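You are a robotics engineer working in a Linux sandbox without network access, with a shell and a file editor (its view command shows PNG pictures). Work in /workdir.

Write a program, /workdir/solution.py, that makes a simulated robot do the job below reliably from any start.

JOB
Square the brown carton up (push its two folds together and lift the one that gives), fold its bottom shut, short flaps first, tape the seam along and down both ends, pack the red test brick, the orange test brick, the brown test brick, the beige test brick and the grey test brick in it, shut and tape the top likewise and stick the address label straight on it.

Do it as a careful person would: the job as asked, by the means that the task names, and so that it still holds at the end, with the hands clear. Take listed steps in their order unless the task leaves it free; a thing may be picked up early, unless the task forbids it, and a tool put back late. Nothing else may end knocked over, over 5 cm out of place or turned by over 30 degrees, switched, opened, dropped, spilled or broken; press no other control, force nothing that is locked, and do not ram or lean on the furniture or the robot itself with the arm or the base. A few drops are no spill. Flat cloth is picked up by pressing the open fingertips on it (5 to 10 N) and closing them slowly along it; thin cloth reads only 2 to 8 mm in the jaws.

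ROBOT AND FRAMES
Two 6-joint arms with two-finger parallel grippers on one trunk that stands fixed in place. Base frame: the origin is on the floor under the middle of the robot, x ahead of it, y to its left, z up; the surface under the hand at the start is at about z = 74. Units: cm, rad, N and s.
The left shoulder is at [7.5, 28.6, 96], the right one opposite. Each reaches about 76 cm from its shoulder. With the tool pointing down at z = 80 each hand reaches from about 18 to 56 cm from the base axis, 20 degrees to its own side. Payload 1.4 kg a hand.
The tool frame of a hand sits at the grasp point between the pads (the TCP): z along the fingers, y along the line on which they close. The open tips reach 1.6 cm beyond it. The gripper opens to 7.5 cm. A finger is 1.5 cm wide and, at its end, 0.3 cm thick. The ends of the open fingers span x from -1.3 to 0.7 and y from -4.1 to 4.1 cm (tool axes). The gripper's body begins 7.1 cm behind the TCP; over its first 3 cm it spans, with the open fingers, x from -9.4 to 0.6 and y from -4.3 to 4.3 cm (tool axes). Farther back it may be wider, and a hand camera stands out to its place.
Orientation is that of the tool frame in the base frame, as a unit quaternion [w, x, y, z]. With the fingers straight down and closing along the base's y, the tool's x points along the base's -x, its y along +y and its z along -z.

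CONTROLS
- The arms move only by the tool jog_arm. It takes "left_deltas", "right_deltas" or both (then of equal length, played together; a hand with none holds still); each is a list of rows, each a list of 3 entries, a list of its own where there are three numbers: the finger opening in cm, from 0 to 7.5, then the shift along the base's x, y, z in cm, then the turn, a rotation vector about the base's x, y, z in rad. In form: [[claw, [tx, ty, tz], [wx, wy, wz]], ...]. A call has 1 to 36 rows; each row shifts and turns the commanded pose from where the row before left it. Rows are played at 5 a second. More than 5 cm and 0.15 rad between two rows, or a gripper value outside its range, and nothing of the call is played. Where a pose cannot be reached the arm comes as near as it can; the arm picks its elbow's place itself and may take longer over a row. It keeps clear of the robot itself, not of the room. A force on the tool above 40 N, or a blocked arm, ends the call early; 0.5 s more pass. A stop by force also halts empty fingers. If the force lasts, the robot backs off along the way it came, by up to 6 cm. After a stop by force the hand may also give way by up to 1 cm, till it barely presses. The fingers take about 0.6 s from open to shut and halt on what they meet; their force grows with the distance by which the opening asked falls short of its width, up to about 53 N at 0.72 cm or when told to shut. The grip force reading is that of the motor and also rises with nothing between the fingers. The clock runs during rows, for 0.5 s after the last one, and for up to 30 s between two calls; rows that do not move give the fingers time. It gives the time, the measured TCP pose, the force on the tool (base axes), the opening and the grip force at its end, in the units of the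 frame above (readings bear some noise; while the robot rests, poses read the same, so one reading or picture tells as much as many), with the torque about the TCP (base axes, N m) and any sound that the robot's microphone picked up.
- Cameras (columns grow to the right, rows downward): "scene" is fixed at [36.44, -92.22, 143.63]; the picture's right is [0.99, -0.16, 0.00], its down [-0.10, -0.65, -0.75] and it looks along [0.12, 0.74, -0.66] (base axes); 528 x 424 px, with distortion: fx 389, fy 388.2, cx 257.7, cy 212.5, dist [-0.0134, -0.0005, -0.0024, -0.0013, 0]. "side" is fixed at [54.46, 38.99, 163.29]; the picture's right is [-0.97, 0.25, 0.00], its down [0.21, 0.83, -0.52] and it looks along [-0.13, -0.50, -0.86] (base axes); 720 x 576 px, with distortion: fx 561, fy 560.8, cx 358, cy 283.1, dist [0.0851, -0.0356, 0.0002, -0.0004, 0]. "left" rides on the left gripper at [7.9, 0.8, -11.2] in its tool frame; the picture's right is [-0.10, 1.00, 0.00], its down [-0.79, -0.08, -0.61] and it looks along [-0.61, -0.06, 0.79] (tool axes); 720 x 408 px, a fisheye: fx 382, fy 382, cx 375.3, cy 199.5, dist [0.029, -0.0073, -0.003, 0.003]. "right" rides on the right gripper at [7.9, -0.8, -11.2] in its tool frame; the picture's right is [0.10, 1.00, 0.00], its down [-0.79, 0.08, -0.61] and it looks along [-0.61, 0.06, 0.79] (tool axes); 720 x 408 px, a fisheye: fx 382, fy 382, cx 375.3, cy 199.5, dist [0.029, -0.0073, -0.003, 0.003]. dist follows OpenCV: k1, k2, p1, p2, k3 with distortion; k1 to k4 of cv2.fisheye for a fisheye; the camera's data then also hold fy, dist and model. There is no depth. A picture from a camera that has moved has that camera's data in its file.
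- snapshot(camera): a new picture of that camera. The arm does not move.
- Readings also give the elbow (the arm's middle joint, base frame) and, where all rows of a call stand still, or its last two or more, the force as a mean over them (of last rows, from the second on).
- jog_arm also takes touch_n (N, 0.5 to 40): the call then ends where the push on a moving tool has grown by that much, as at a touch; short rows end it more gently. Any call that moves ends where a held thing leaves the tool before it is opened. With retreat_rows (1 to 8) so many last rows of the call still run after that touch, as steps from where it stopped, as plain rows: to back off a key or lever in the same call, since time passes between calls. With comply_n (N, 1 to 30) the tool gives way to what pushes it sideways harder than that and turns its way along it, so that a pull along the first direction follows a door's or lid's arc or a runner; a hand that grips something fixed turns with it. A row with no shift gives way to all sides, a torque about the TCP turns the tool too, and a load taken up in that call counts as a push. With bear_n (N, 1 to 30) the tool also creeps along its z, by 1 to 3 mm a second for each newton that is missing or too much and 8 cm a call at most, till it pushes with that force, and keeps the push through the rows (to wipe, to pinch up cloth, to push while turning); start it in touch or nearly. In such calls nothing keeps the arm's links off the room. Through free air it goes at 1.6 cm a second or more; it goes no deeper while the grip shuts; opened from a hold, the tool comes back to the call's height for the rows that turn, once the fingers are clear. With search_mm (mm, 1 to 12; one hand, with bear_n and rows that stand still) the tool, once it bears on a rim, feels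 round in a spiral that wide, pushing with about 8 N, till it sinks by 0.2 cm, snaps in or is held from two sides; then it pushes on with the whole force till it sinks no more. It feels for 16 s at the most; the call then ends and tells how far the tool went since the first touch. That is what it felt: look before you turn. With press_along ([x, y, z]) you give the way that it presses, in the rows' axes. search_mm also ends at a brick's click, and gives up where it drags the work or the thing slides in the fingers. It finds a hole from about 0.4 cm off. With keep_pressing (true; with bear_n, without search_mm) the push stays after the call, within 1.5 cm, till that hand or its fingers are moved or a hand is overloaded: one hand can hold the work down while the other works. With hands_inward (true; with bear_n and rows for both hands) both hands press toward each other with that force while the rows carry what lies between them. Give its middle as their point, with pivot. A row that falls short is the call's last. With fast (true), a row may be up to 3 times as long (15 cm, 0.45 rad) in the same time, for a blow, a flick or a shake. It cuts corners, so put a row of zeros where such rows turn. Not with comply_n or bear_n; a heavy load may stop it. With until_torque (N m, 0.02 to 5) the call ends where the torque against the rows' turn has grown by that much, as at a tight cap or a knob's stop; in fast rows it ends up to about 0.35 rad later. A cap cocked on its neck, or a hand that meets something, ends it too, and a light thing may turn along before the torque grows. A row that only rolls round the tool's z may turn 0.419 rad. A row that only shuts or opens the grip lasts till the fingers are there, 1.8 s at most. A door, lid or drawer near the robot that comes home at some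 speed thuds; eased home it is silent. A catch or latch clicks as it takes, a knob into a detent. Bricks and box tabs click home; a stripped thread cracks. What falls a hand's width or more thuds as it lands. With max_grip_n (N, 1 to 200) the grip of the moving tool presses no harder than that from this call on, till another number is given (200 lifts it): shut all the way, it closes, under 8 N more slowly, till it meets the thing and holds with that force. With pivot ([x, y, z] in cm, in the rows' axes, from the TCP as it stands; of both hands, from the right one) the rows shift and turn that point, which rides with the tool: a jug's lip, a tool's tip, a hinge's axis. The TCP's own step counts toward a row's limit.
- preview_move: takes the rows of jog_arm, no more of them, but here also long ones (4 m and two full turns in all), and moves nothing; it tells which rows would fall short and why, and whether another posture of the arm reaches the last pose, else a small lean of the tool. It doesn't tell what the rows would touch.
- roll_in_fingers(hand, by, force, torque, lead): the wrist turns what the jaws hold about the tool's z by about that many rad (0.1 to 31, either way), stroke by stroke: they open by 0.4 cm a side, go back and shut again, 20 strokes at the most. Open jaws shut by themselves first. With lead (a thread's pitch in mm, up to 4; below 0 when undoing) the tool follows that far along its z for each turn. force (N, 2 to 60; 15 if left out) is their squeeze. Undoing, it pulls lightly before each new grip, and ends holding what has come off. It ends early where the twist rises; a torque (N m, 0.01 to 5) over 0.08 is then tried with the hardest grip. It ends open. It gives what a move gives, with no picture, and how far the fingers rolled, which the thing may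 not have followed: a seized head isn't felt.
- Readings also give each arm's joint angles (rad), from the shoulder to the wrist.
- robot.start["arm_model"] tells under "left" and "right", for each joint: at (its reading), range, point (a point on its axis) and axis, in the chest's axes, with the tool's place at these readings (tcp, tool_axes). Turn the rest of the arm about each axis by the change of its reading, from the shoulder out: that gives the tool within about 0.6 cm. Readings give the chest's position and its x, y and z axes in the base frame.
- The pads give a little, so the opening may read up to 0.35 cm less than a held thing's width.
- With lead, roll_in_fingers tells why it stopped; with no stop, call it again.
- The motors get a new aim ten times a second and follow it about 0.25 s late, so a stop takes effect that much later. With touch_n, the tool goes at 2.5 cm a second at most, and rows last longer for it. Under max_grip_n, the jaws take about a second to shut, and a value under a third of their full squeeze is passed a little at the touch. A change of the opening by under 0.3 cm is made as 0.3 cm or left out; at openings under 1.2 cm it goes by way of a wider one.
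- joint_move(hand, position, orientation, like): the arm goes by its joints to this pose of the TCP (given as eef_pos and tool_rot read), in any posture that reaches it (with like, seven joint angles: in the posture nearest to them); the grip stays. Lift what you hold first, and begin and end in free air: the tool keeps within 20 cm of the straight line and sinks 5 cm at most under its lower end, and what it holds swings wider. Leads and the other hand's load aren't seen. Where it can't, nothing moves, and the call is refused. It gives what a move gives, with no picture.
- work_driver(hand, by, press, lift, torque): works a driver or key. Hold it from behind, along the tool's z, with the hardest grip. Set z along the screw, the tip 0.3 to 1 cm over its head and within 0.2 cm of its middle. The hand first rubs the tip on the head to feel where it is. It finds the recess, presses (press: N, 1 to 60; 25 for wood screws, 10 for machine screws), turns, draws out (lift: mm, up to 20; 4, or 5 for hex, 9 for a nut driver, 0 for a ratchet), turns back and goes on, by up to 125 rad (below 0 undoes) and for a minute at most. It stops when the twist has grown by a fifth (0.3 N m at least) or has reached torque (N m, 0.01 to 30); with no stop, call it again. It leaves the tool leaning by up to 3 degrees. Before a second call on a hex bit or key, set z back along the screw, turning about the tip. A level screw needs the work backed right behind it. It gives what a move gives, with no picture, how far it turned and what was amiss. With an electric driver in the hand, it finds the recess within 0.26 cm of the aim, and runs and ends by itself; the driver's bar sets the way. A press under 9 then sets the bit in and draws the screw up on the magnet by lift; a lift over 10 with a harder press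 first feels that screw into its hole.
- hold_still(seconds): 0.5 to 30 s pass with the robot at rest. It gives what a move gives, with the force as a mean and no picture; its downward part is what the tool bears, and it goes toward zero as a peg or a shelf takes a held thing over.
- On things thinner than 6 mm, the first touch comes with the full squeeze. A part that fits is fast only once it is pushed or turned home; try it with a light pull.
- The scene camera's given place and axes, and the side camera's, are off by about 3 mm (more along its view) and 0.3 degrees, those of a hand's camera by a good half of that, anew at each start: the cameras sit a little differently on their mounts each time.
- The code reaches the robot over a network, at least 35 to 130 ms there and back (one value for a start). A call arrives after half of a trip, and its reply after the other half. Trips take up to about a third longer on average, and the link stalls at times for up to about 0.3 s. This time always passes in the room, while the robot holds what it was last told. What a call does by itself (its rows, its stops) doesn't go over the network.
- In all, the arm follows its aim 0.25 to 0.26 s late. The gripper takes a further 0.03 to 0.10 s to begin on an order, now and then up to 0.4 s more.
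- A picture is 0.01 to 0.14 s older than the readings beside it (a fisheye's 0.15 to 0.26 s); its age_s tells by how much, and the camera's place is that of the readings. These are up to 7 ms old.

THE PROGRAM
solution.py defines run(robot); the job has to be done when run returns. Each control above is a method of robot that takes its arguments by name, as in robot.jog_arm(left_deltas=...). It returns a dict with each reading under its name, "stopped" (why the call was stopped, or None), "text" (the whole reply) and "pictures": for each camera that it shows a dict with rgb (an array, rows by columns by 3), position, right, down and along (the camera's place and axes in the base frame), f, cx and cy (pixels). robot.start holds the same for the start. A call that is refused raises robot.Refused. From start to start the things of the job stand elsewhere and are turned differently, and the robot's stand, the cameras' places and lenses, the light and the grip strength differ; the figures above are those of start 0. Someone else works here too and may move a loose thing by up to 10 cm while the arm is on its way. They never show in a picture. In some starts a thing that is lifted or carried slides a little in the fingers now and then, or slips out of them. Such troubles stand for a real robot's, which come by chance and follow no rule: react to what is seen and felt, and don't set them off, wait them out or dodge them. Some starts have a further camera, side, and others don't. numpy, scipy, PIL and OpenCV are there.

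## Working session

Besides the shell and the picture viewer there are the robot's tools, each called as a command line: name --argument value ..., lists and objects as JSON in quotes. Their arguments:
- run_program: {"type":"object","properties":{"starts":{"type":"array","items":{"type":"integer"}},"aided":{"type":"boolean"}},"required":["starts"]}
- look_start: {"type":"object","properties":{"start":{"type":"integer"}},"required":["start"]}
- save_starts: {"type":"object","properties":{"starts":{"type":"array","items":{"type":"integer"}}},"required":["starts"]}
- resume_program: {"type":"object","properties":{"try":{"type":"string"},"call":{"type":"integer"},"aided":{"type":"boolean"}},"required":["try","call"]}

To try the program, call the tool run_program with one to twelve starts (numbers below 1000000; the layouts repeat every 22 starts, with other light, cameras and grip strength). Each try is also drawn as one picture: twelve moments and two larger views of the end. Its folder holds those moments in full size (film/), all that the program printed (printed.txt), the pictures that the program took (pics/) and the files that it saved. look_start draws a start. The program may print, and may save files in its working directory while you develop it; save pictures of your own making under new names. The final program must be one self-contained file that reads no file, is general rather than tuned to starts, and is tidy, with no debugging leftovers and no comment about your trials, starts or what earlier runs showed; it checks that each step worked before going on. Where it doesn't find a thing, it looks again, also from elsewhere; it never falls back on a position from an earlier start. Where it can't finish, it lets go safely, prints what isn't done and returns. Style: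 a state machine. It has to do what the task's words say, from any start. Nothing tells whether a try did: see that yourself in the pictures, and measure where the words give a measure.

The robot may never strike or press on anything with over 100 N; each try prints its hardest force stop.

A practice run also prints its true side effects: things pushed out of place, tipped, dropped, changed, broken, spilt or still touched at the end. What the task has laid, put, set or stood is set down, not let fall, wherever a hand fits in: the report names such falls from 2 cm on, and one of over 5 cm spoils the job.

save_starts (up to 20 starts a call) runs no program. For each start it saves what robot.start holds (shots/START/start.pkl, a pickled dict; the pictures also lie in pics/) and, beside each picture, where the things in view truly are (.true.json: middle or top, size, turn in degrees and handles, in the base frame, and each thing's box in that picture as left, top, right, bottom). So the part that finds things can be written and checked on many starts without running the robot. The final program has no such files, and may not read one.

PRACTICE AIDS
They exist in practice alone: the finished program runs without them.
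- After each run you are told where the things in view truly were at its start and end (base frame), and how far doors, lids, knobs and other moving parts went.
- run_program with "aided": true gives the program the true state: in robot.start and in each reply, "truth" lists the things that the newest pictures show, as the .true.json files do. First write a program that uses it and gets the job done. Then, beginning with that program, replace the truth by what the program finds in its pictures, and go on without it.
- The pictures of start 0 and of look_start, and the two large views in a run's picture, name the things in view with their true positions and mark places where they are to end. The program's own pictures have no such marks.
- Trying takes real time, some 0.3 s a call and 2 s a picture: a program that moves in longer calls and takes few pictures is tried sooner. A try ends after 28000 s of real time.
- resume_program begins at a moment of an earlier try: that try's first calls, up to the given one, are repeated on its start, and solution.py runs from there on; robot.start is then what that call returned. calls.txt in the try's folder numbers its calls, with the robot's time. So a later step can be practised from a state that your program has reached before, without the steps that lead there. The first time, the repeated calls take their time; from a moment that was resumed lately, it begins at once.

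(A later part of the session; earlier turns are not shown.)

View /workdir/runs/084_start319/film.png

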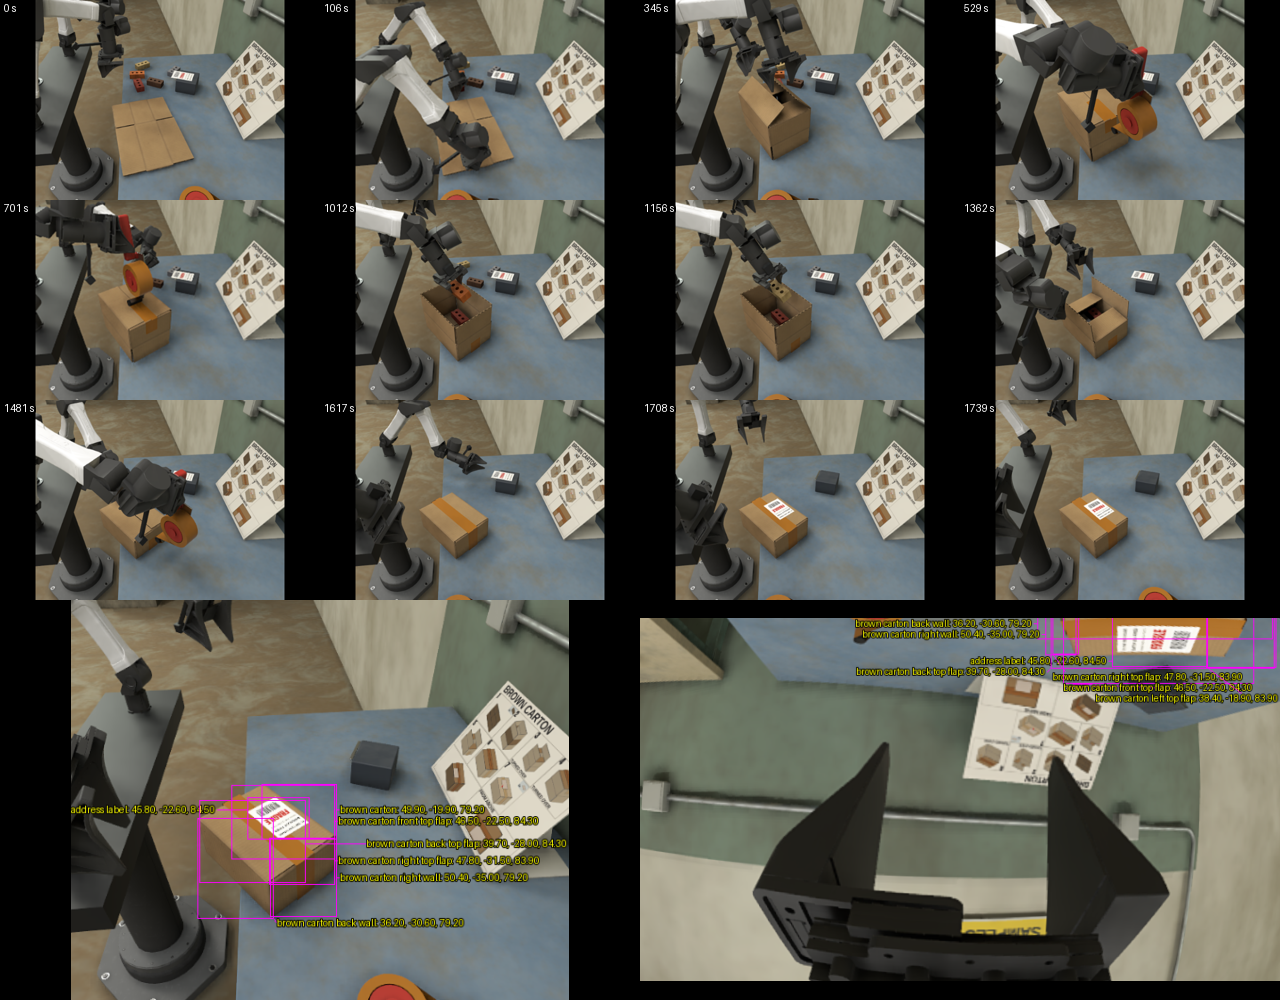

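```bash
cd /workdir; cat src/g_square.py
```

```text
VIEW_CARTON = {"left": Pose((37, 4, 105), heading(-75, 42)), "right": Pose((30, -50, 103), heading(30, 46))}
FOLD_LIMIT = 135


def standing(upright, place, flaps):
    numbers = (*place, 90 if upright else 85, *flaps)
    return Thing(partial(standing_shape, upright), numbers, (1 if upright else 8, 15, 15, 15, 15), hinges=[4, 5, 6, 7])


def at_left_fold(place, gap=0.0, height=0.0, push=0.0, down=0.0, tilt=27):
    """The command that sets the closed left fingertips on the table by the flat carton's left fold."""
    R = turn(X, -tilt) @ turn(Y, -15) @ frame(-Z, -X)
    return ARMS["left"].lean(place * tip(R, (-1, 12.3 + gap, height)), place.R @ vec(0, -push, -down))


def at_right_fold(place, claw, angle, push=0.0, down=0.0, gap=0.0, rise=0.0):
    """The command that holds the right fold at an angle: against the closed fingers, or between the open ones."""
    R = turn(X, 14 if claw else -3) @ turn(Y, -32) @ frame(-Z, -X)
    point = vec(-1, -12.2 - gap - (0 if claw else 0.4), rise - np.interp(angle, (2, 10, 30), (0.3, 0.6, 1.5))) + 17 * (turn(X, -angle) @ -Y)
    return ARMS["right"].lean(place * tip(R, point + claw / 2 * R[:, 1]), place.R @ vec(0, push, -down), place(point))


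class Squaring(Gun):
    """From the flat carton to one that stands square and bottom up at the work place."""

    def squaring_room(self, numbers):
        """Above 0 where the carton can be squared up, and 1 or more where there is room and reach to spare."""
        place = on_table(numbers)
        folded = body_points(tube_shape((*numbers[:3], FOLD_LIMIT)))
        hand = arm_balls("left", at_left_fold(place, gap=1.5), 0)
        room = clearance(np.vstack([folded, hand]), self.obstacles())
        reach = min(ARMS["left"].margin(at_left_fold(place, 1, push=15, down=10)),
                    ARMS["right"].margin(*(at_right_fold(place, *state) for state in ((0, 10, 21), (OPEN, 30, 0, 0, 1), (OPEN, 80, 0, 0, 2, 6)))))
        spare = ARMS["right"].solve(at_right_fold(place, OPEN, 8, gap=1, rise=7))[1]
        return min((room - 1.5) / 2.5, (reach - 3) / 14, (spare + 1) / 4.5, (place((0, 12, 0))[0] - 35.5) / 2.5)

    def squaring_place(self):
        """The nearest good place for squaring the carton up, at the turn that it has unless that is to the right."""
        x, y, yaw = self.carton.numbers[:3]
        if self.squaring_room((x, y, yaw)) > 0.3:
            return vec(x, y, yaw)
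        return max((vec(a, b, max(yaw, 0)) for a in range(38, 52, 2) for b in range(-38, -12, 2)),
                   key=lambda p: min(self.squaring_room(p), 1) - 0.01 * math.hypot(p[0] - x, p[1] - y) - 0.025 * max(46 - p[0], 0))

    def find_work_place(self):
        """Where the carton stands while it is folded, taped and packed: turned so that both hands reach all along its seam."""
        for place in np.linspace((43.5, -26, 33), (41.5, -38, 25), 13):
            if clearance(body_points(carton(on_table(place, WALL), SPREAD, SHUT)), self.obstacles()) > 4.5:
                break
        return place

    def clear_gun(self):
        """Moves the gun out of the way of the carton and the hands."""
        room = Block(on_table(self.squaring_place()) * Pose(-11 * Y), (29, 46, 40))
        lying = Block(on_table(self.carton.numbers) * Pose(-8.5 * Y), (28, 43, 40))
        self.move_gun(next((p for p in PARKING if clearance(body_points(gun_shape(p)), [room, lying]) > 0.5), PARKING[-1]))

    def drag(self, tool, route, force):
        """Slides the carton through some places under the open right fingertips; tool is their pose on it."""
        rig, arm = self.rig, ARMS["right"]
        rig.move(right=[(route[0] * tool).shifted(2 * Z), arm.lean(route[0] * tool, -force * Z)], speed=1.2, rest=2)
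        rig.move(right=[arm.lean(b * tool, 0.57 * force * unit(b.p - a.p) - force * Z) for a, b in zip(route, route[1:])], speed=1.2, rest=3)
        self.note("dragged", ["scene"])
        rig.move(right=[rig.pose("right").shifted(-0.5 * Z), (route[-1] * tool).shifted(12 * Z)], speed=2, rest=2)

    def slide_carton(self):
        """Slides the flat carton to where it can be squared up."""
        goal = self.squaring_place()
        if np.allclose(goal, self.carton.numbers[:3]):
            return
        self.carton = Thing(flat_shape, self.carton.numbers[:3])
        tool = tip(heading(0, 62), (0, -8.5, 1.0))
        if not self.approach("right", self.carton, lambda: on_table(self.carton.numbers, 9) * tool, OPEN):
            raise Setback("the carton was not where it had been", "seek_carton")
        start, end = on_table(self.carton.numbers), on_table(goal) * Pose(-1.3 * X)
        routes = [[start, start.shifted(start.R @ vec(back, -right, 0)), end] for back, right in ((0, 0.5), (0, 3), (0, 7), (-4, 3))]

        def room(route):
            steps = [a.towards(b, t) for a, b in zip(route, route[1:]) for t in (0.4, 0.7, 1)]
            points = np.vstack([body_points(flat_shape((*s.p[:2], yaw_of(s)))) for s in steps])
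            return min(clearance(points, self.obstacles() + blocks_of(self.gun.parts())), 1.5)

        route = max(routes, key=room)
        self.note("route %.1f to %s" % (room(route), goal))
        self.drag(tool, route, 7)
        self.carton.numbers[:3] = goal
        if not self.look(self.carton, "right", "scene"):
            raise Setback("the carton was not seen after sliding it", "seek_carton")
        if self.squaring_room(self.carton.numbers) < min(0, self.squaring_room(goal)) - 0.2 - 0.3 * self.tries:
            raise Setback("the carton did not slide to its place")

    def face_folds(self):
        """Takes the open hands over the two folds of the lying carton and finds it afresh. Gives the angle between its walls."""
        self.carton = tube = Thing(tube_shape, np.r_[self.carton.numbers, 2][:4], (20,), hinges=[3])
        for _ in range(3):
            place, opened = on_table(tube.numbers), tube.numbers[3]
            ready = {"left": at_left_fold(place, 3 + opened / 20, 9), "right": at_right_fold(place, OPEN, opened + 6, gap=1, rise=7)}
            for hand in HANDS:
                self.travel(hand, ready[hand], OPEN)
            self.rig.settle(**ready)
            if not self.look(tube, *HANDS, count=60):
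                break
            if place.gap(on_table(tube.numbers))[0] < 2 and abs(tube.numbers[3] - opened) < 15:
                return tube.numbers[3]
        raise Setback("the carton was not where it had been", "seek_carton")

    def set_left_at_fold(self):
        """Sets the left fingertips on the table, farther out if they seem to stand on the carton, and takes the carton
        to be where it will be pushed against them."""
        rig, place = self.rig, on_table(self.carton.numbers)
        for gap in (0.85, 1.6):
            rig.move(left=[at_left_fold(place, gap + 0.4, 4), at_left_fold(place, gap + 0.1, 2.2)], claws={"left": 0}, speed=1.2, rest=2)
            rig.settle(left=at_left_fold(place, gap + 0.1, 2.2))
            rig.move(left=at_left_fold(place, gap, down=3), speed=0.4, rest=2)
            _, out, height = place.inv()(rig.pose("left")(TIP))
            self.note("left set %.1f %.1f" % (out, height))
            if height < 1.4:
                break
        self.carton.numbers[:2] += (out - 13.3) * place.R[:2, 1]

    def press_folds(self, claw, *steps, speed=0.8):
        """Each step is the right fold's angle and the forces, inward and downward, on it. Gives the gap between the hands."""
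        rig, place, tilt = self.rig, on_table(self.carton.numbers), (27, 22, 32)[self.tries % 3]
        if not rig.move(left=[at_left_fold(place, 0.8, 0, 0.72 * push, 6 + push / 5, tilt) for _, push, _ in steps],
                        right=[at_right_fold(place * Pose(1.1 * Y), claw, *step) for step in steps], speed=speed, rest=2):
            raise Setback("the hands were stopped at the folds")
        self.note("th %d" % steps[-1][0])
        return (rig.pose("left")(TIP) - rig.pose("right")(TIP)) @ place.R[:, 1]

    def open_carton(self):
        """Pushes the two folds together and lifts the right one, which gives, so far that it does not lie flat again."""
        rig, opened = self.rig, self.face_folds()
        if opened > 16:
            return
        if self.squaring_room(self.carton.numbers) < -0.9 and self.visits["slide_carton"] < 4:
            raise Setback("the carton has been moved", "slide_carton")
        place = on_table(self.carton.numbers)
        self.set_left_at_fold()
        opened, force = (2, 23) if opened < 7 else (opened, 12)
        rig.move(right=[at_right_fold(place, 0, opened, gap=1.5, rise=rise) for rise in (4, 1.8)], claws={"right": 0}, speed=1.2, rest=3)
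        rig.settle(right=at_right_fold(place, 0, opened, gap=1.5, rise=1.8))
        down = 2 if opened < 7 else 0
        rig.move(right=at_right_fold(place, 0, opened, down=1.5 * down, gap=1.3), speed=0.4, rest=2)
        flat = self.press_folds(0, (opened, 1, down), (opened, 6, down), speed=0.6)
        if flat - self.press_folds(0, (opened + 7, 6, 0), (opened + 8, 9, 0)) > 2.2:
            raise Setback("the fingertips slid over the carton")
        steps = [(opened + 10, force, 0), (opened + 13, force, 0), (opened + 16, force - 3, 0), (34, 10, 0), (42, 6, 0)]
        closer = flat - self.press_folds(0, *steps, speed=1.5)
        self.note("closer %.1f" % closer)
        if not 2.5 < closer < 7:
            self.press_folds(0, (opened, 5, 0), (opened, 0, 0))
            raise Setback("the carton did not open")
        self.press_folds(0, (52, 5, 0), (64, 4, 0), (77, 4, 1), speed=1.2)
        self.press_folds(0, (70, 0, 0), (50, 0, 0), (35, 0, 0), speed=1.8)
        rig.move(right=[at_right_fold(place, 0, 30, gap=2.5), at_right_fold(place, 0, 30, gap=2, rise=6)], left=at_left_fold(place, 1.5, 1), speed=2)
        self.carton.numbers[3] = 22

    def square(self):
        """Hooks the right fold and takes it far past square, from where the tube springs back to square."""
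        rig, opened = self.rig, self.face_folds()
        if opened < 10:
            raise Setback("the carton lies flat", "open_carton")
        place = on_table(self.carton.numbers)
        self.set_left_at_fold()
        rig.move(right=at_right_fold(place, OPEN, opened, gap=1.3, rise=2), speed=1.5, rest=2)
        rig.settle(0.6, right=at_right_fold(place, OPEN, opened, gap=1.3, rise=2))
        rig.move(right=at_right_fold(place, OPEN, opened, gap=1), speed=1)
        steps = ((opened, 2, 0), (35, 3, 0), (45, 5, 0), (60, 5, 0), (70, 5, 2), (80, 4, 6), (90, 4, 10))
        self.press_folds(OPEN, *(step for step in steps if step[0] >= min(opened, 90)))
        place = on_table(self.carton.numbers) * Pose(1.1 * Y)
        rig.move(left=[at_left_fold(place, 2, 3, tilt=35), at_left_fold(place, 4, 7, tilt=35), at_left_fold(place, 13, 13)])
        rig.move(left=VIEW_CARTON["left"].shifted(10 * Y - 6 * Z), claws={"left": OPEN})
        rig.move(right=[at_right_fold(place, OPEN, a, 2, down) for a, down in ((105, 10), (120, 9), (FOLD_LIMIT, 8))], speed=1, rest=4)
        self.note("over")
        rig.move(right=[at_right_fold(place, OPEN, a, rise=rise) for a, rise in ((128, 1), (112, 2), (98, 2.5), (90, 7))], speed=1.5, rest=4)
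        self.carton.numbers[3] = 85
        if not self.look(self.carton, "left", "scene", count=60):
            raise Setback("the carton was not seen after squaring it", "seek_carton")
        self.note("rest %s" % self.carton.numbers)
        if self.carton.numbers[3] < 74:
            raise Setback("the carton does not stay square")

    def swing_up(self, numbers, depth, bend, side, skew, along, dip):
        """The right hand's poses up to a pinch on the upper flap of the lying carton, and on till that stands at the work place."""
        landing, shear = on_table(self.work_place) * Pose((2 - WIDTH / 2, 0, 0)), -8.5 * math.cos(math.radians(numbers[3]))
        start, poses = on_table(numbers) * Pose((depth, shear, 0)), []
        for part, angle, bent, lift in ((0, 0, -dip, 0), (0.1, 20, -dip / 2, 2), (0.6, 40, -8, 2.5), (1, 55, -7, 2),
                                        (1, 68, 0.1 * bend, 0.3), (1, 80, 0.6 * bend, -0.6), (1, 90, bend, -0.7)):
            walls = start.towards(landing, part).shifted(lift * Z) * Pose(R=turn(Y, angle)) * Pose((-depth, 0, WIDTH / 2))
            flap = walls * Pose((-WALL / 2, 0, LONG), turn(Y, -bent))
            poses.append(flap * Pose((-6.4, along + shear, 0), turn(Z, skew) @ frame(X, side * Y)))
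        level_with_flap = poses[0].shifted((TABLE + WIDTH + 0.2 - poses[0].p[2]) * Z)
        return [level_with_flap * Pose(-5 * Z), level_with_flap, *poses]

    def best_pinch(self, *carton):
        """The arm's margin and the way (side, skew, along, dip) for the best of those swings."""
        def rate(way):
            poses = self.swing_up(*carton, *way)
            margin = ARMS["right"].margin(*poses)
            margin = ease("right", *poses[:4]) if margin > 5 else margin
            return min(margin, 11) - abs(way[1]) / 12 - abs(way[2]) / 3 - way[3] / 6, margin, way

        return max(rate((side, side * skew, side * along, dip)) for side in (1, -1) for skew in (12, 0, -15, -30)
                   for along in (-2, 1.5, 5) for dip in (15, 22, 29))[1:]

    def shift_tube(self):
        """Slides the lying carton by its upper wall to where the right hand has more room for the flap."""
        numbers = self.carton.numbers

        def merit(goal):
            room = clearance(body_points(self.carton.shape(goal)), ROOM[1:] + self.obstacles())
            return min(self.best_pinch(goal, WALL / 2 + FLAP, 16)[0], 10, 4 * room - 4) - np.linalg.norm((goal - numbers)[:3] / (8, 8, 25))

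        goal = max((vec(x, numbers[1] + y, numbers[2] + yaw, numbers[3]) for x in (45, 49) for y in (-4, 0, 4) for yaw in (0, 10)), key=merit)
        tool = tip(heading(-numbers[2] / 2, 62), 17 * (turn(X, -numbers[3]) @ -Y) + 0.4 * Z)
        self.note("shift to %s %.1f" % (goal, merit(goal)))
        if not self.approach("right", self.carton, lambda: on_table(self.carton.numbers, 6) * tool, OPEN, cameras=("left", "scene")):
            raise Setback("the carton was not where it had been", "seek_carton")
        self.drag(tool, [on_table(self.carton.numbers), on_table(goal)], 4)
        self.carton.numbers[:3] = goal[:3]
        if not self.look(self.carton, "left", "scene", count=60):
            raise Setback("the carton was not seen after sliding it", "seek_carton")
        return "square" if self.carton.numbers[3] < 70 else self.broken_off

    def tip_up(self, depth, bend):
        """Pinches the upper flap of the lying carton and stands the carton on its far end at the work place.

        depth is how far that end lies from the middle of the walls; the flap ends bent in by bend degrees."""
        rig, (margin, way) = self.rig, self.best_pinch(self.carton.numbers, depth, bend)
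        self.note("way %d %d %d %d" % way + " %.0f" % margin)
        if margin < 3.5 + 1.5 * self.tries and self.visits["shift_tube"] <= self.tries / 2 + self.seams:
            raise Setback("the arm has too little room for the flap", "shift_tube")

        def path():
            return self.swing_up(self.carton.numbers, depth, bend, *way)

        if not self.approach("right", self.carton, lambda: path()[0].shifted(4 * Z), OPEN, cameras=("left", "scene")):
            raise Setback("the carton was not where it had been", "seek_carton")
        ahead, inside, grip, *swing = path()
        rig.move(right=[ahead, inside], speed=1.5)
        rig.move(right=grip.shifted(-0.3 * Z), speed=1, claws={"right": 0}, rest=3)
        self.note("pinched %.2f" % rig.width("right"))
        if rig.width("right") < 0.12:
            rig.move(right=ahead, claws={"right": OPEN})
            raise Setback("the flap is not in the fingers")
        rig.move(right=swing, speed=1.2, spin=4, rest=2)
        self.note("stood")
        if rig.width("right") < 0.12:
            raise Setback("the flap has slipped out of the fingers", "seek_carton")
        rig.move(right=rig.pose("right"), speed=0.7)
        rig.grip("right", 5)
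        rig.move(right=(swing[-1] * Pose(-5 * Z)).turned(turn(on_table(self.work_place).R[:, 1], -15)).shifted(2 * Z), speed=2)

    def stand_up(self):
        self.work_place = self.find_work_place()
        self.tip_up(WALL / 2 + FLAP, 16)
        self.carton = standing(False, self.work_place, SPREAD)
        self.inspect()

    def inspect(self):
        """Finds the standing carton's place and its flaps' angles. Gives the pictures."""
        for hand in reversed(HANDS):
            self.travel(hand, VIEW_CARTON[hand], OPEN)
        self.rig.wait(0.5)
        shots = self.eyes.shoot(*self.eyes.errors)
        if not self.eyes.refind(self.carton, shots, 100):
            raise Setback("the carton does not stand at the work place", "seek_carton")
        self.note("inspected")
        return shots
```

```bash
cd /workdir; cat src/h_flaps.py
```

```text
CREASE = 45
DRIFT = vec(-1.3, -1.6, 4)  # how the carton gives while its short flaps are creased
CORNER = 5.5  # the opening with which the left hand fits round the carton's edge


def on_flap(out, angle, radius, lift=0.0):
    """A point over a flap's outer face and that face's normal, in the carton's frame.

    out is the way that the flap's wall faces; angle is 0 for an open flap and 90 for a shut one."""
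    hinge = LONG * out if out[0] else SHORT * out - 0.4 * Z
    fold = turn(np.cross(out, Z), angle)
    return hinge + fold @ (radius * Z + lift * out), fold @ out


def at_end_walls(axis, left, right, squeeze=9.0, gap=0.0):
    """Commands for the closed fingertips to squeeze the end walls along the y of a frame; left and right are headings."""
    poses = {"right": (-1, heading(*right) @ turn(Z, 30)), "left": (1, heading(*left) @ turn(Z, 20))}
    return {hand: ARMS[hand].lean(axis * tip(R, (0, side * (LENGTH / 2 + 0.55 + gap), 0)), axis.R @ vec(0, -side * squeeze, 0.07 * squeeze))
            for hand, (side, R) in poses.items()}


def in_step(*steps):
    return {hand: [step[hand] for step in steps] for hand in HANDS}


class Folding(Squaring):
    """Folding the upper flaps of the standing carton."""

    @property
    def box(self):
        return rim(self.upright, self.carton.numbers)

    def at(self, hand, R, point, force=(0, 0, 0)):
        """The command that holds the fingertips at a point of the carton, pushing with a force."""
        return ARMS[hand].lean(self.box * tip(R, point), self.box.R @ vec(*force))

    def bearing(self, force):
        """The command with which the left hand bears on the carton with a force, or with as much of it as the soft arm
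        allows: an arm that trails its command by more than 9 cm counts as blocked."""
        commands = (ARMS["left"].lean(self.rest, self.box.R @ vec(*force) * share) for share in 0.97 ** np.arange(70))
        return next((command for command in commands if command.gap(self.rig.pose("left"))[0] < 8.0), self.rest)

    def bear_down(self, pose, *force):
        """Makes the left fingertips bear on the carton from where they are read to be."""
        self.rest = pose.shifted(self.rig.pose("left")(TIP) - pose(TIP))
        self.brace(*force)

    def brace(self, *force):
        if not self.rig.move(left=self.bearing(force), speed=1.2, rest=2):
            raise Setback("the left hand could not bear on the carton", "seek_carton")

    def ready(self, claws, hover, unfold=False, anywhere=False):
        """Takes the hands to their poses by the standing carton, hover(), and follows it if it is seen to stand elsewhere."""
        for _ in range(3):
            if not anywhere:
                self.check_place(14, 25)
            before, poses = self.box, hover()
            for hand, pose in poses.items():
                self.travel(hand, pose, claws[hand])
            self.rig.settle(**poses)
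            if not self.look(self.carton, "scene", *poses, count=60, unfold=unfold):
                break
            distance, angle = before.gap(self.box)
            if distance < 2 and angle < 7:
                return
        raise Setback("the carton was not where it had been", "seek_carton")

    def check_place(self, distance=4.5, angle=11):
        """The carton has to stand at the work place; the more often a step has failed, the less exactly."""
        if (on_table(self.carton.numbers).gap(on_table(self.work_place)) > vec(distance, angle) * max(1, self.tries - 1)).any():
            raise Setback("the carton has strayed from the work place", "shift_carton")

    def span(self):
        """How far apart the fingertips of the two hands are."""
        return np.linalg.norm(self.rig.pose("left")(TIP) - self.rig.pose("right")(TIP))

    def squeeze_ends(self, tips, force):
        """Takes the carton between the closed fingertips; tips(force, gap) gives the commands for both hands."""
        rig = self.rig
        for hand, pose in tips(0, 3).items():
            self.travel(hand, pose, 0)
        rig.settle(**tips(0, 3))
        if not rig.move(**in_step(tips(0), tips(force)), speed=0.7, spin=3, rest=2):
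            rig.move(**tips(0.7 * force), speed=0.7, spin=3, rest=2)
        self.note("squeezed %.1f" % self.span())
        if abs(self.span() - LENGTH - 1) > 2.5:
            raise Setback("the carton is not between the fingertips", "seek_carton")

    def shift_carton(self):
        """Slides the carton back to the work place. One whose walls can still shear is drawn by a flap instead."""
        if not self.upright and not self.visits["long_flaps"] and self.carton.numbers[7] < 50:
            return "crease_flaps"

        def tips(squeeze, gap=0.0):
            return at_end_walls(self.box * Pose((-5.5, 0, -4.5)), (-100, 32), (20, 26), squeeze, gap)

        self.squeeze_ends(tips, 8)
        self.carton.numbers[:3] = self.work_place
        self.rig.move(**tips(8), speed=0.8, spin=2, rest=3)
        self.rig.move(**in_step(tips(0), tips(0, 3)), speed=1)
        self.inspect()
        return self.broken_off

    def poke(self, hand, side, angle, push=0.0, lift=0.5):
        """The closed fingertips on the short flap at the left (side 1) or the right (side -1)."""
        point, normal = on_flap(side * Y, angle, 6.5, lift)
        if hand == "left":
            R = heading(-88, 24, -X)
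        elif side < 0:
            R = plumb(np.interp(angle, [0, 90, 148], [32, 18, 10]), np.interp(angle, [0, 90, 153], [5, -16, -24]))
        else:
            R = plumb(np.interp(angle, [40, 90, 148], [25, 18, 10]), np.interp(angle, [40, 90, 148], [-18, -5, 8]))
        return self.at(hand, R, point, -push * normal)

    def by_right_flap(self, angle, radius=5.0, down=0.0):
        """The right hand with the right short flap between its fingers."""
        R = turn(-X, angle) @ turn(Y, -25) @ frame(-Z, -X)
        pose = self.at("right", R, on_flap(-Y, angle, radius)[0], (0, 0, -down))
        return pose.turned(turn(Z, self.carton.numbers[3] - 90), self.box(-SHORT * Y))

    def crease_flaps(self):
        """The open tube shears away from a push. So the right hand pinches its short flap, draws the carton by it to the
        work place and bends it in, which wedges the walls square; then the left hand bends the other one as far."""
        rig, (_, at_left, _, at_right) = self.rig, np.minimum(self.carton.numbers[4:], CREASE)
        self.ready({"left": OPEN, "right": 5}, lambda: {"left": VIEW_CARTON["left"], "right": self.by_right_flap(at_right, 11)}, anywhere=True)
        if self.tries and self.carton.numbers[7] > 60:
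            return "short_flaps"
        rig.move(right=[self.by_right_flap(at_right, radius) for radius in (10, 5)], speed=1.2)
        rig.grip("right", 0)
        self.note("pinched %.2f" % rig.width("right"))
        if rig.width("right") < 0.12:
            raise Setback("the short flap is not in the fingers", "seek_carton")
        self.carton.numbers[:4] = *(self.work_place - DRIFT), 90
        rig.move(right=self.by_right_flap(at_right, down=0.3), speed=1, spin=3)
        rig.move(right=[self.by_right_flap(angle, down=1.5) for angle in np.linspace(at_right, CREASE + 3, 5)], speed=1, spin=4, rest=2)
        self.note("rolled")
        self.travel("left", self.poke("left", 1, at_left, lift=4.5), 0)
        rig.move(left=[self.poke("left", 1, angle, 3.5) for angle in np.linspace(at_left, CREASE, 4)], speed=1, rest=4)
        self.note("creased")
        rig.move(left=self.poke("left", 1, 24, lift=4), right=[self.by_right_flap(angle, down=0.5) for angle in (34, 24)], speed=1.2, spin=4)
        rig.grip("right", 4)
        rig.move(right=self.by_right_flap(24, 11), speed=2)
        self.carton.numbers[[0, 1, 2, 5, 7]] = *self.work_place, 24, 24

    def between_long_flaps(self, across, height=5.7, push=0.0):
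        return self.at("right", plumb(17 + across / 2, 0), (across, 1.5, height), (push, 0, 0))

    def spread_flaps(self):
        """A long flap that leans inward blocks the short ones, so the right fingertips bend both long ones out a little."""
        rig, inside = self.rig, self.between_long_flaps
        self.ready({"left": OPEN, "right": 0}, lambda: {"left": VIEW_CARTON["left"], "right": inside(0, 12)})
        for side, index in ((1, 4), (-1, 6)):
            if -6 - 3 * self.visits["spread_flaps"] < self.carton.numbers[index] < 30:
                rig.move(right=[inside(0), inside(7 * side), inside(10.6 * side, push=4 * side)], speed=1.2, rest=3)
                self.note("spread")
                rig.move(right=inside(0), speed=2)
                self.carton.numbers[index] = -6
        rig.move(right=inside(0, 12), speed=2)

    def short_flaps(self):
        """Folds both short flaps in together, then each in turn far past shut, so that they stay down."""
        rig, deepest = self.rig, (136, 136) if self.upright else (153, 147)
        _, at_left, _, at_right = np.minimum(self.carton.numbers[4:], 40)
        self.ready({"left": 0, "right": 0},
                   lambda: {"right": self.poke("right", -1, at_right, lift=4), "left": self.poke("left", 1, at_left, lift=4)})
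        self.check_place()
        sweep = [(a, f) for a, f in ((-10, 0), (0, 0), (15, 3), (30, 4), (50, 4), (70, 4), (88, 3)) if a > min(at_left, at_right) - 8]
        for part, widest in ((sweep[:-2], 19.5), (sweep[-2:], 15)):
            rig.move(left=[self.poke("left", 1, a, f) for a, f in part], right=[self.poke("right", -1, a, f) for a, f in part], speed=1)
            self.note("both %.1f" % self.span())
            if self.span() > widest:
                raise Setback("the short flaps do not give", "seek_carton", then="spread_flaps" if self.upright else "crease_flaps")
        rig.move(right=[self.poke("right", -1, a, 4) for a in (110, 125, deepest[0])], speed=1)
        rig.wait(8)
        self.note("right over", ["scene", "left", "right"])
        rig.move(right=[self.poke("right", -1, a) for a in (120, 90, 65)], left=[self.poke("left", 1, a) for a in (70, 45, 25)], speed=1.5)
        back = self.at("left", heading(-88, 14, -X), (0, LENGTH / 2 + 0.5, -3))
        rig.move(left=[self.poke("left", 1, 0, lift=4), back.shifted(2 * self.box.R[:, 1]), back])
        outside = self.poke("right", 1, 32, lift=5)
        rig.move(right=[outside.shifted(3 * Z - 9 * self.box.R[:, 1]), outside.shifted(3 * Z), outside, self.poke("right", 1, 32)])
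        rig.move(right=[self.poke("right", 1, a, 4) for a in (50, 70, 90, 110, 125, deepest[1])], speed=1)
        rig.wait(8)
        self.note("left over", ["scene", "left", "right"])
        rig.move(right=[self.poke("right", 1, a) for a in (120, 90, 65)], speed=1.5)
        rig.move(right=rig.aim["right"].shifted(9 * Z), left=back.shifted(6 * self.box.R[:, 1] + 5 * Z))
        self.carton.numbers[[5, 7]] = self.carton.expected[[5, 7]] = 82
        self.inspect()
        if self.carton.numbers[[5, 7]].min() < 45:
            raise Setback("the short flaps do not stay down")

    def on_near(self, across, height, dip, force=(0, 0, 0)):
        return self.at("right", heading(12, dip), (across, -3, height), force)

    def on_far(self, angle, lead=0, force=(0, 0, 0), along=8.0):
        """The left hand with the far flap between its fingers, rolled ahead of it by lead degrees."""
        return self.at("left", turn(-Y, angle + lead) @ heading(-90, 20), on_flap(X, angle, 7)[0] + along * Y, force)

    def over_short_flaps(self, height, push=0.0, across=-3.4):
        """The right hand across both short flaps: its fingertips on the left one and the corner of its body on the right one."""
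        return self.at("right", plumb(5, 45), (across, 6, height), (0, 0, -push))

    def roll_far_flap(self, *angles, lead=0, rest=2):
        self.rig.move(left=[self.on_far(angle, lead, (0, 0, -1)) for angle in angles], speed=1, spin=5, rest=rest)

    def pinch_far_flap(self, angle):
        rig = self.rig
        self.ready({"left": OPEN, "right": 0}, lambda: {"right": self.on_near(-13, 8, 45), "left": self.on_far(angle, along=16)})
        self.check_place()
        rig.move(left=self.on_far(angle), speed=1.5)
        rig.move(left=self.on_far(angle, force=(0, 0, -1)), claws={"left": 0}, rest=3)
        self.note("pinched %.2f" % rig.width("left"))
        if not 0.12 < rig.width("left") < 0.8:
            raise Setback("the far flap is not in the fingers", "seek_carton")

    def start_far_flap(self):
        """Short flaps that stand a little high jam the long ones. They are held down till the far flap is over them."""
        rig = self.rig
        self.travel("right", self.over_short_flaps(11, across=0.5))
        rig.move(right=self.over_short_flaps(6.5, across=0.5), speed=1.2, rest=2)
        if self.box.inv()(rig.pose("right")(TIP))[2] > 8:
            raise Setback("the right hand did not get between the long flaps", "seek_carton")
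        steps = ((3, 0, -1), (1.5, 0, -3.2), (-0.8, 0, -3.4), (-0.8, 5, -3.4))
        rig.move(right=[self.over_short_flaps(*step) for step in steps], speed=0.8, rest=2)
        self.note("bridged", ["left"])
        for angles in ((15, 28), (40, 52)):
            self.roll_far_flap(*angles, lead=6)
            jammed = rig.width("left") > 0.6 or rig.pose("left").gap(self.on_far(angles[-1], 6))[0] > 2.5
            self.note("started w%.2f %.1f" % (rig.width("left"), rig.pose("left").gap(self.on_far(angles[-1], 6))[0]))
            if jammed:
                self.roll_far_flap(*range(angles[0], 0, -15), 0)
                break
        rig.move(right=self.over_short_flaps(11), speed=2)
        if jammed:
            raise Setback("the far flap does not give", "seek_carton", then="short_flaps")

    def fold_near_flap(self, far, firm):
        """The right fingertips push the near flap shut, against the left hand's pinch, and stay on it."""
        rig = self.rig
        self.travel("right", self.on_near(-12, 7.3, 45))
        self.roll_far_flap(far)
        held = rig.pose("left").inv() * self.box
        for steps in (((-9, 7.3, 45, 2, 0), (-5.5, 6.5, 45, 6, 2), (-3, 4, 50, 4, 5)), ((-3, 0.3, 55, 0, 8),)):
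            rig.move(right=[self.on_near(across, height, dip, (ahead * firm, 0, -down)) for across, height, dip, ahead, down in steps],
                     left=[self.on_far(far, force=(-ahead * firm, 0, -1)) for *_, ahead, _ in steps], speed=1, rest=2)
            pinch = (self.box * held.inv())(TIP)
            box = self.box.turned(turn(Z, wrap(yaw_of(rig.pose("left") * held) - yaw_of(self.box))), pinch)
            self.carton.numbers[:3] = *(box.p + rig.pose("left")(TIP) - pinch)[:2], yaw_of(box)
            self.note("follow %s tip %s" % (self.carton.numbers[:3].round(1), self.box.inv()(rig.pose("right")(TIP)).round(1)))
            if self.box.inv()(rig.pose("right")(TIP))[0] < -7:
                raise Setback("the near flap does not give", "seek_carton", then=None if self.upright else "short_flaps")

    def long_flaps(self):
        """Creases both long flaps, which then stay more than half shut."""
        rig, (far, near) = self.rig, np.minimum(self.carton.numbers[[4, 6]], 55)
        if min(far, near) > 35:
            return
        if self.carton.numbers[[5, 7]].min() < 40 and self.tries < 4:
            raise Setback("a short flap stands open", "short_flaps")
        self.pinch_far_flap(far)
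        if far < 25 and self.upright:
            self.start_far_flap()
            far = 48
        far = far if far > 25 else 0
        self.fold_near_flap(far, near < 25)
        self.roll_far_flap(*(angle for angle in (20, 40, 60, 72) if angle > far), lead=6, rest=15)
        self.note("far 72")
        self.roll_far_flap(58, 48, rest=1)
        rig.grip("left", 3)
        rig.move(left=self.on_far(48, along=17), speed=1.5)
        rig.move(right=[self.on_near(-5, 6, 50), self.on_near(-9, 11, 50)], speed=2)
        self.carton.numbers[[4, 6]] = 50

    def astride(self, height, push=0.0):
        """The right fingertips on either side of the seam."""
        return self.at("right", plumb(0, -12 - 1.8 * height), (0, -8, height), (0, 0, -push))

    def at_corner(self, gap, height, force=(0, 0, 0)):
        """The left hand round the upper left edge: one fingertip across the seam and the other against the end wall."""
        R = heading(-90, 46) @ turn(Z, -90)
        reach = CORNER / 2 * np.abs(R[:, 1])
        return self.at("left", R, vec(-0.5, LENGTH / 2 + gap, BOARD / 2 + height) - reach, force)

    def shut_flaps(self):
        """The right hand presses both long flaps shut, and the left one takes them over."""
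        rig = self.rig
        self.ready({"left": CORNER, "right": OPEN}, lambda: {"left": self.at_corner(7, 5), "right": self.astride(9.5)}, unfold=True)
        if self.carton.numbers[[4, 6]].min() < 35:
            raise Setback("the long flaps stand open", "long_flaps")
        self.check_place(2.5, 4)
        steps = ((7.5, 0, OPEN), (6, 0, OPEN), (4.5, 0, OPEN), *zip(np.linspace(3.6, 0.2, 9), np.linspace(1, 14, 9), np.linspace(OPEN, 3.5, 9)))
        rig.play({"right": [(self.astride(height, push), claw) for height, push, claw in (*steps, *steps[-1:] * 5)]})
        self.note("astride %s" % self.box.inv()(rig.pose("right")(TIP)).round(1))
        if abs(self.box.inv()(rig.pose("right")(TIP))[2]) > 1.6:
            raise Setback("the long flaps do not go shut", "seek_carton")
        self.carton.numbers[4:] = 90
        self.ready({"left": CORNER}, lambda: {"left": self.at_corner(3, 2.5)})
        rig.move(left=[self.at_corner(1, 1.3), self.at_corner(0, 1.3, (0, -2.5, 0)), self.at_corner(0, 0, (0, -2.5, -4))], speed=0.6, rest=2)
        self.note("corner %s" % (self.box.R.T @ (rig.pose("left")(TIP) - self.at_corner(0, 0)(TIP))).round(1))
        if np.linalg.norm(rig.pose("left")(TIP) - self.at_corner(0, 0)(TIP)) > 1.6:
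            raise Setback("the left hand missed the carton's edge", "seek_carton")
        self.bear_down(self.at_corner(0, 0), 0, -2.5, -11)
        self.holding = True
        rig.move(right=[self.astride(0), self.astride(7)], speed=1.5)
        self.travel("right", VIEW_CARTON["right"], OPEN)
        seen = self.look(self.carton, "scene", *HANDS, count=60)
        self.note("held %s" % self.box.inv()(rig.pose("left")(TIP)).round(1))
        if not seen or self.carton.numbers[[4, 6]].min() < 70:
            raise Setback("the left hand does not hold both long flaps", "seek_carton")
```

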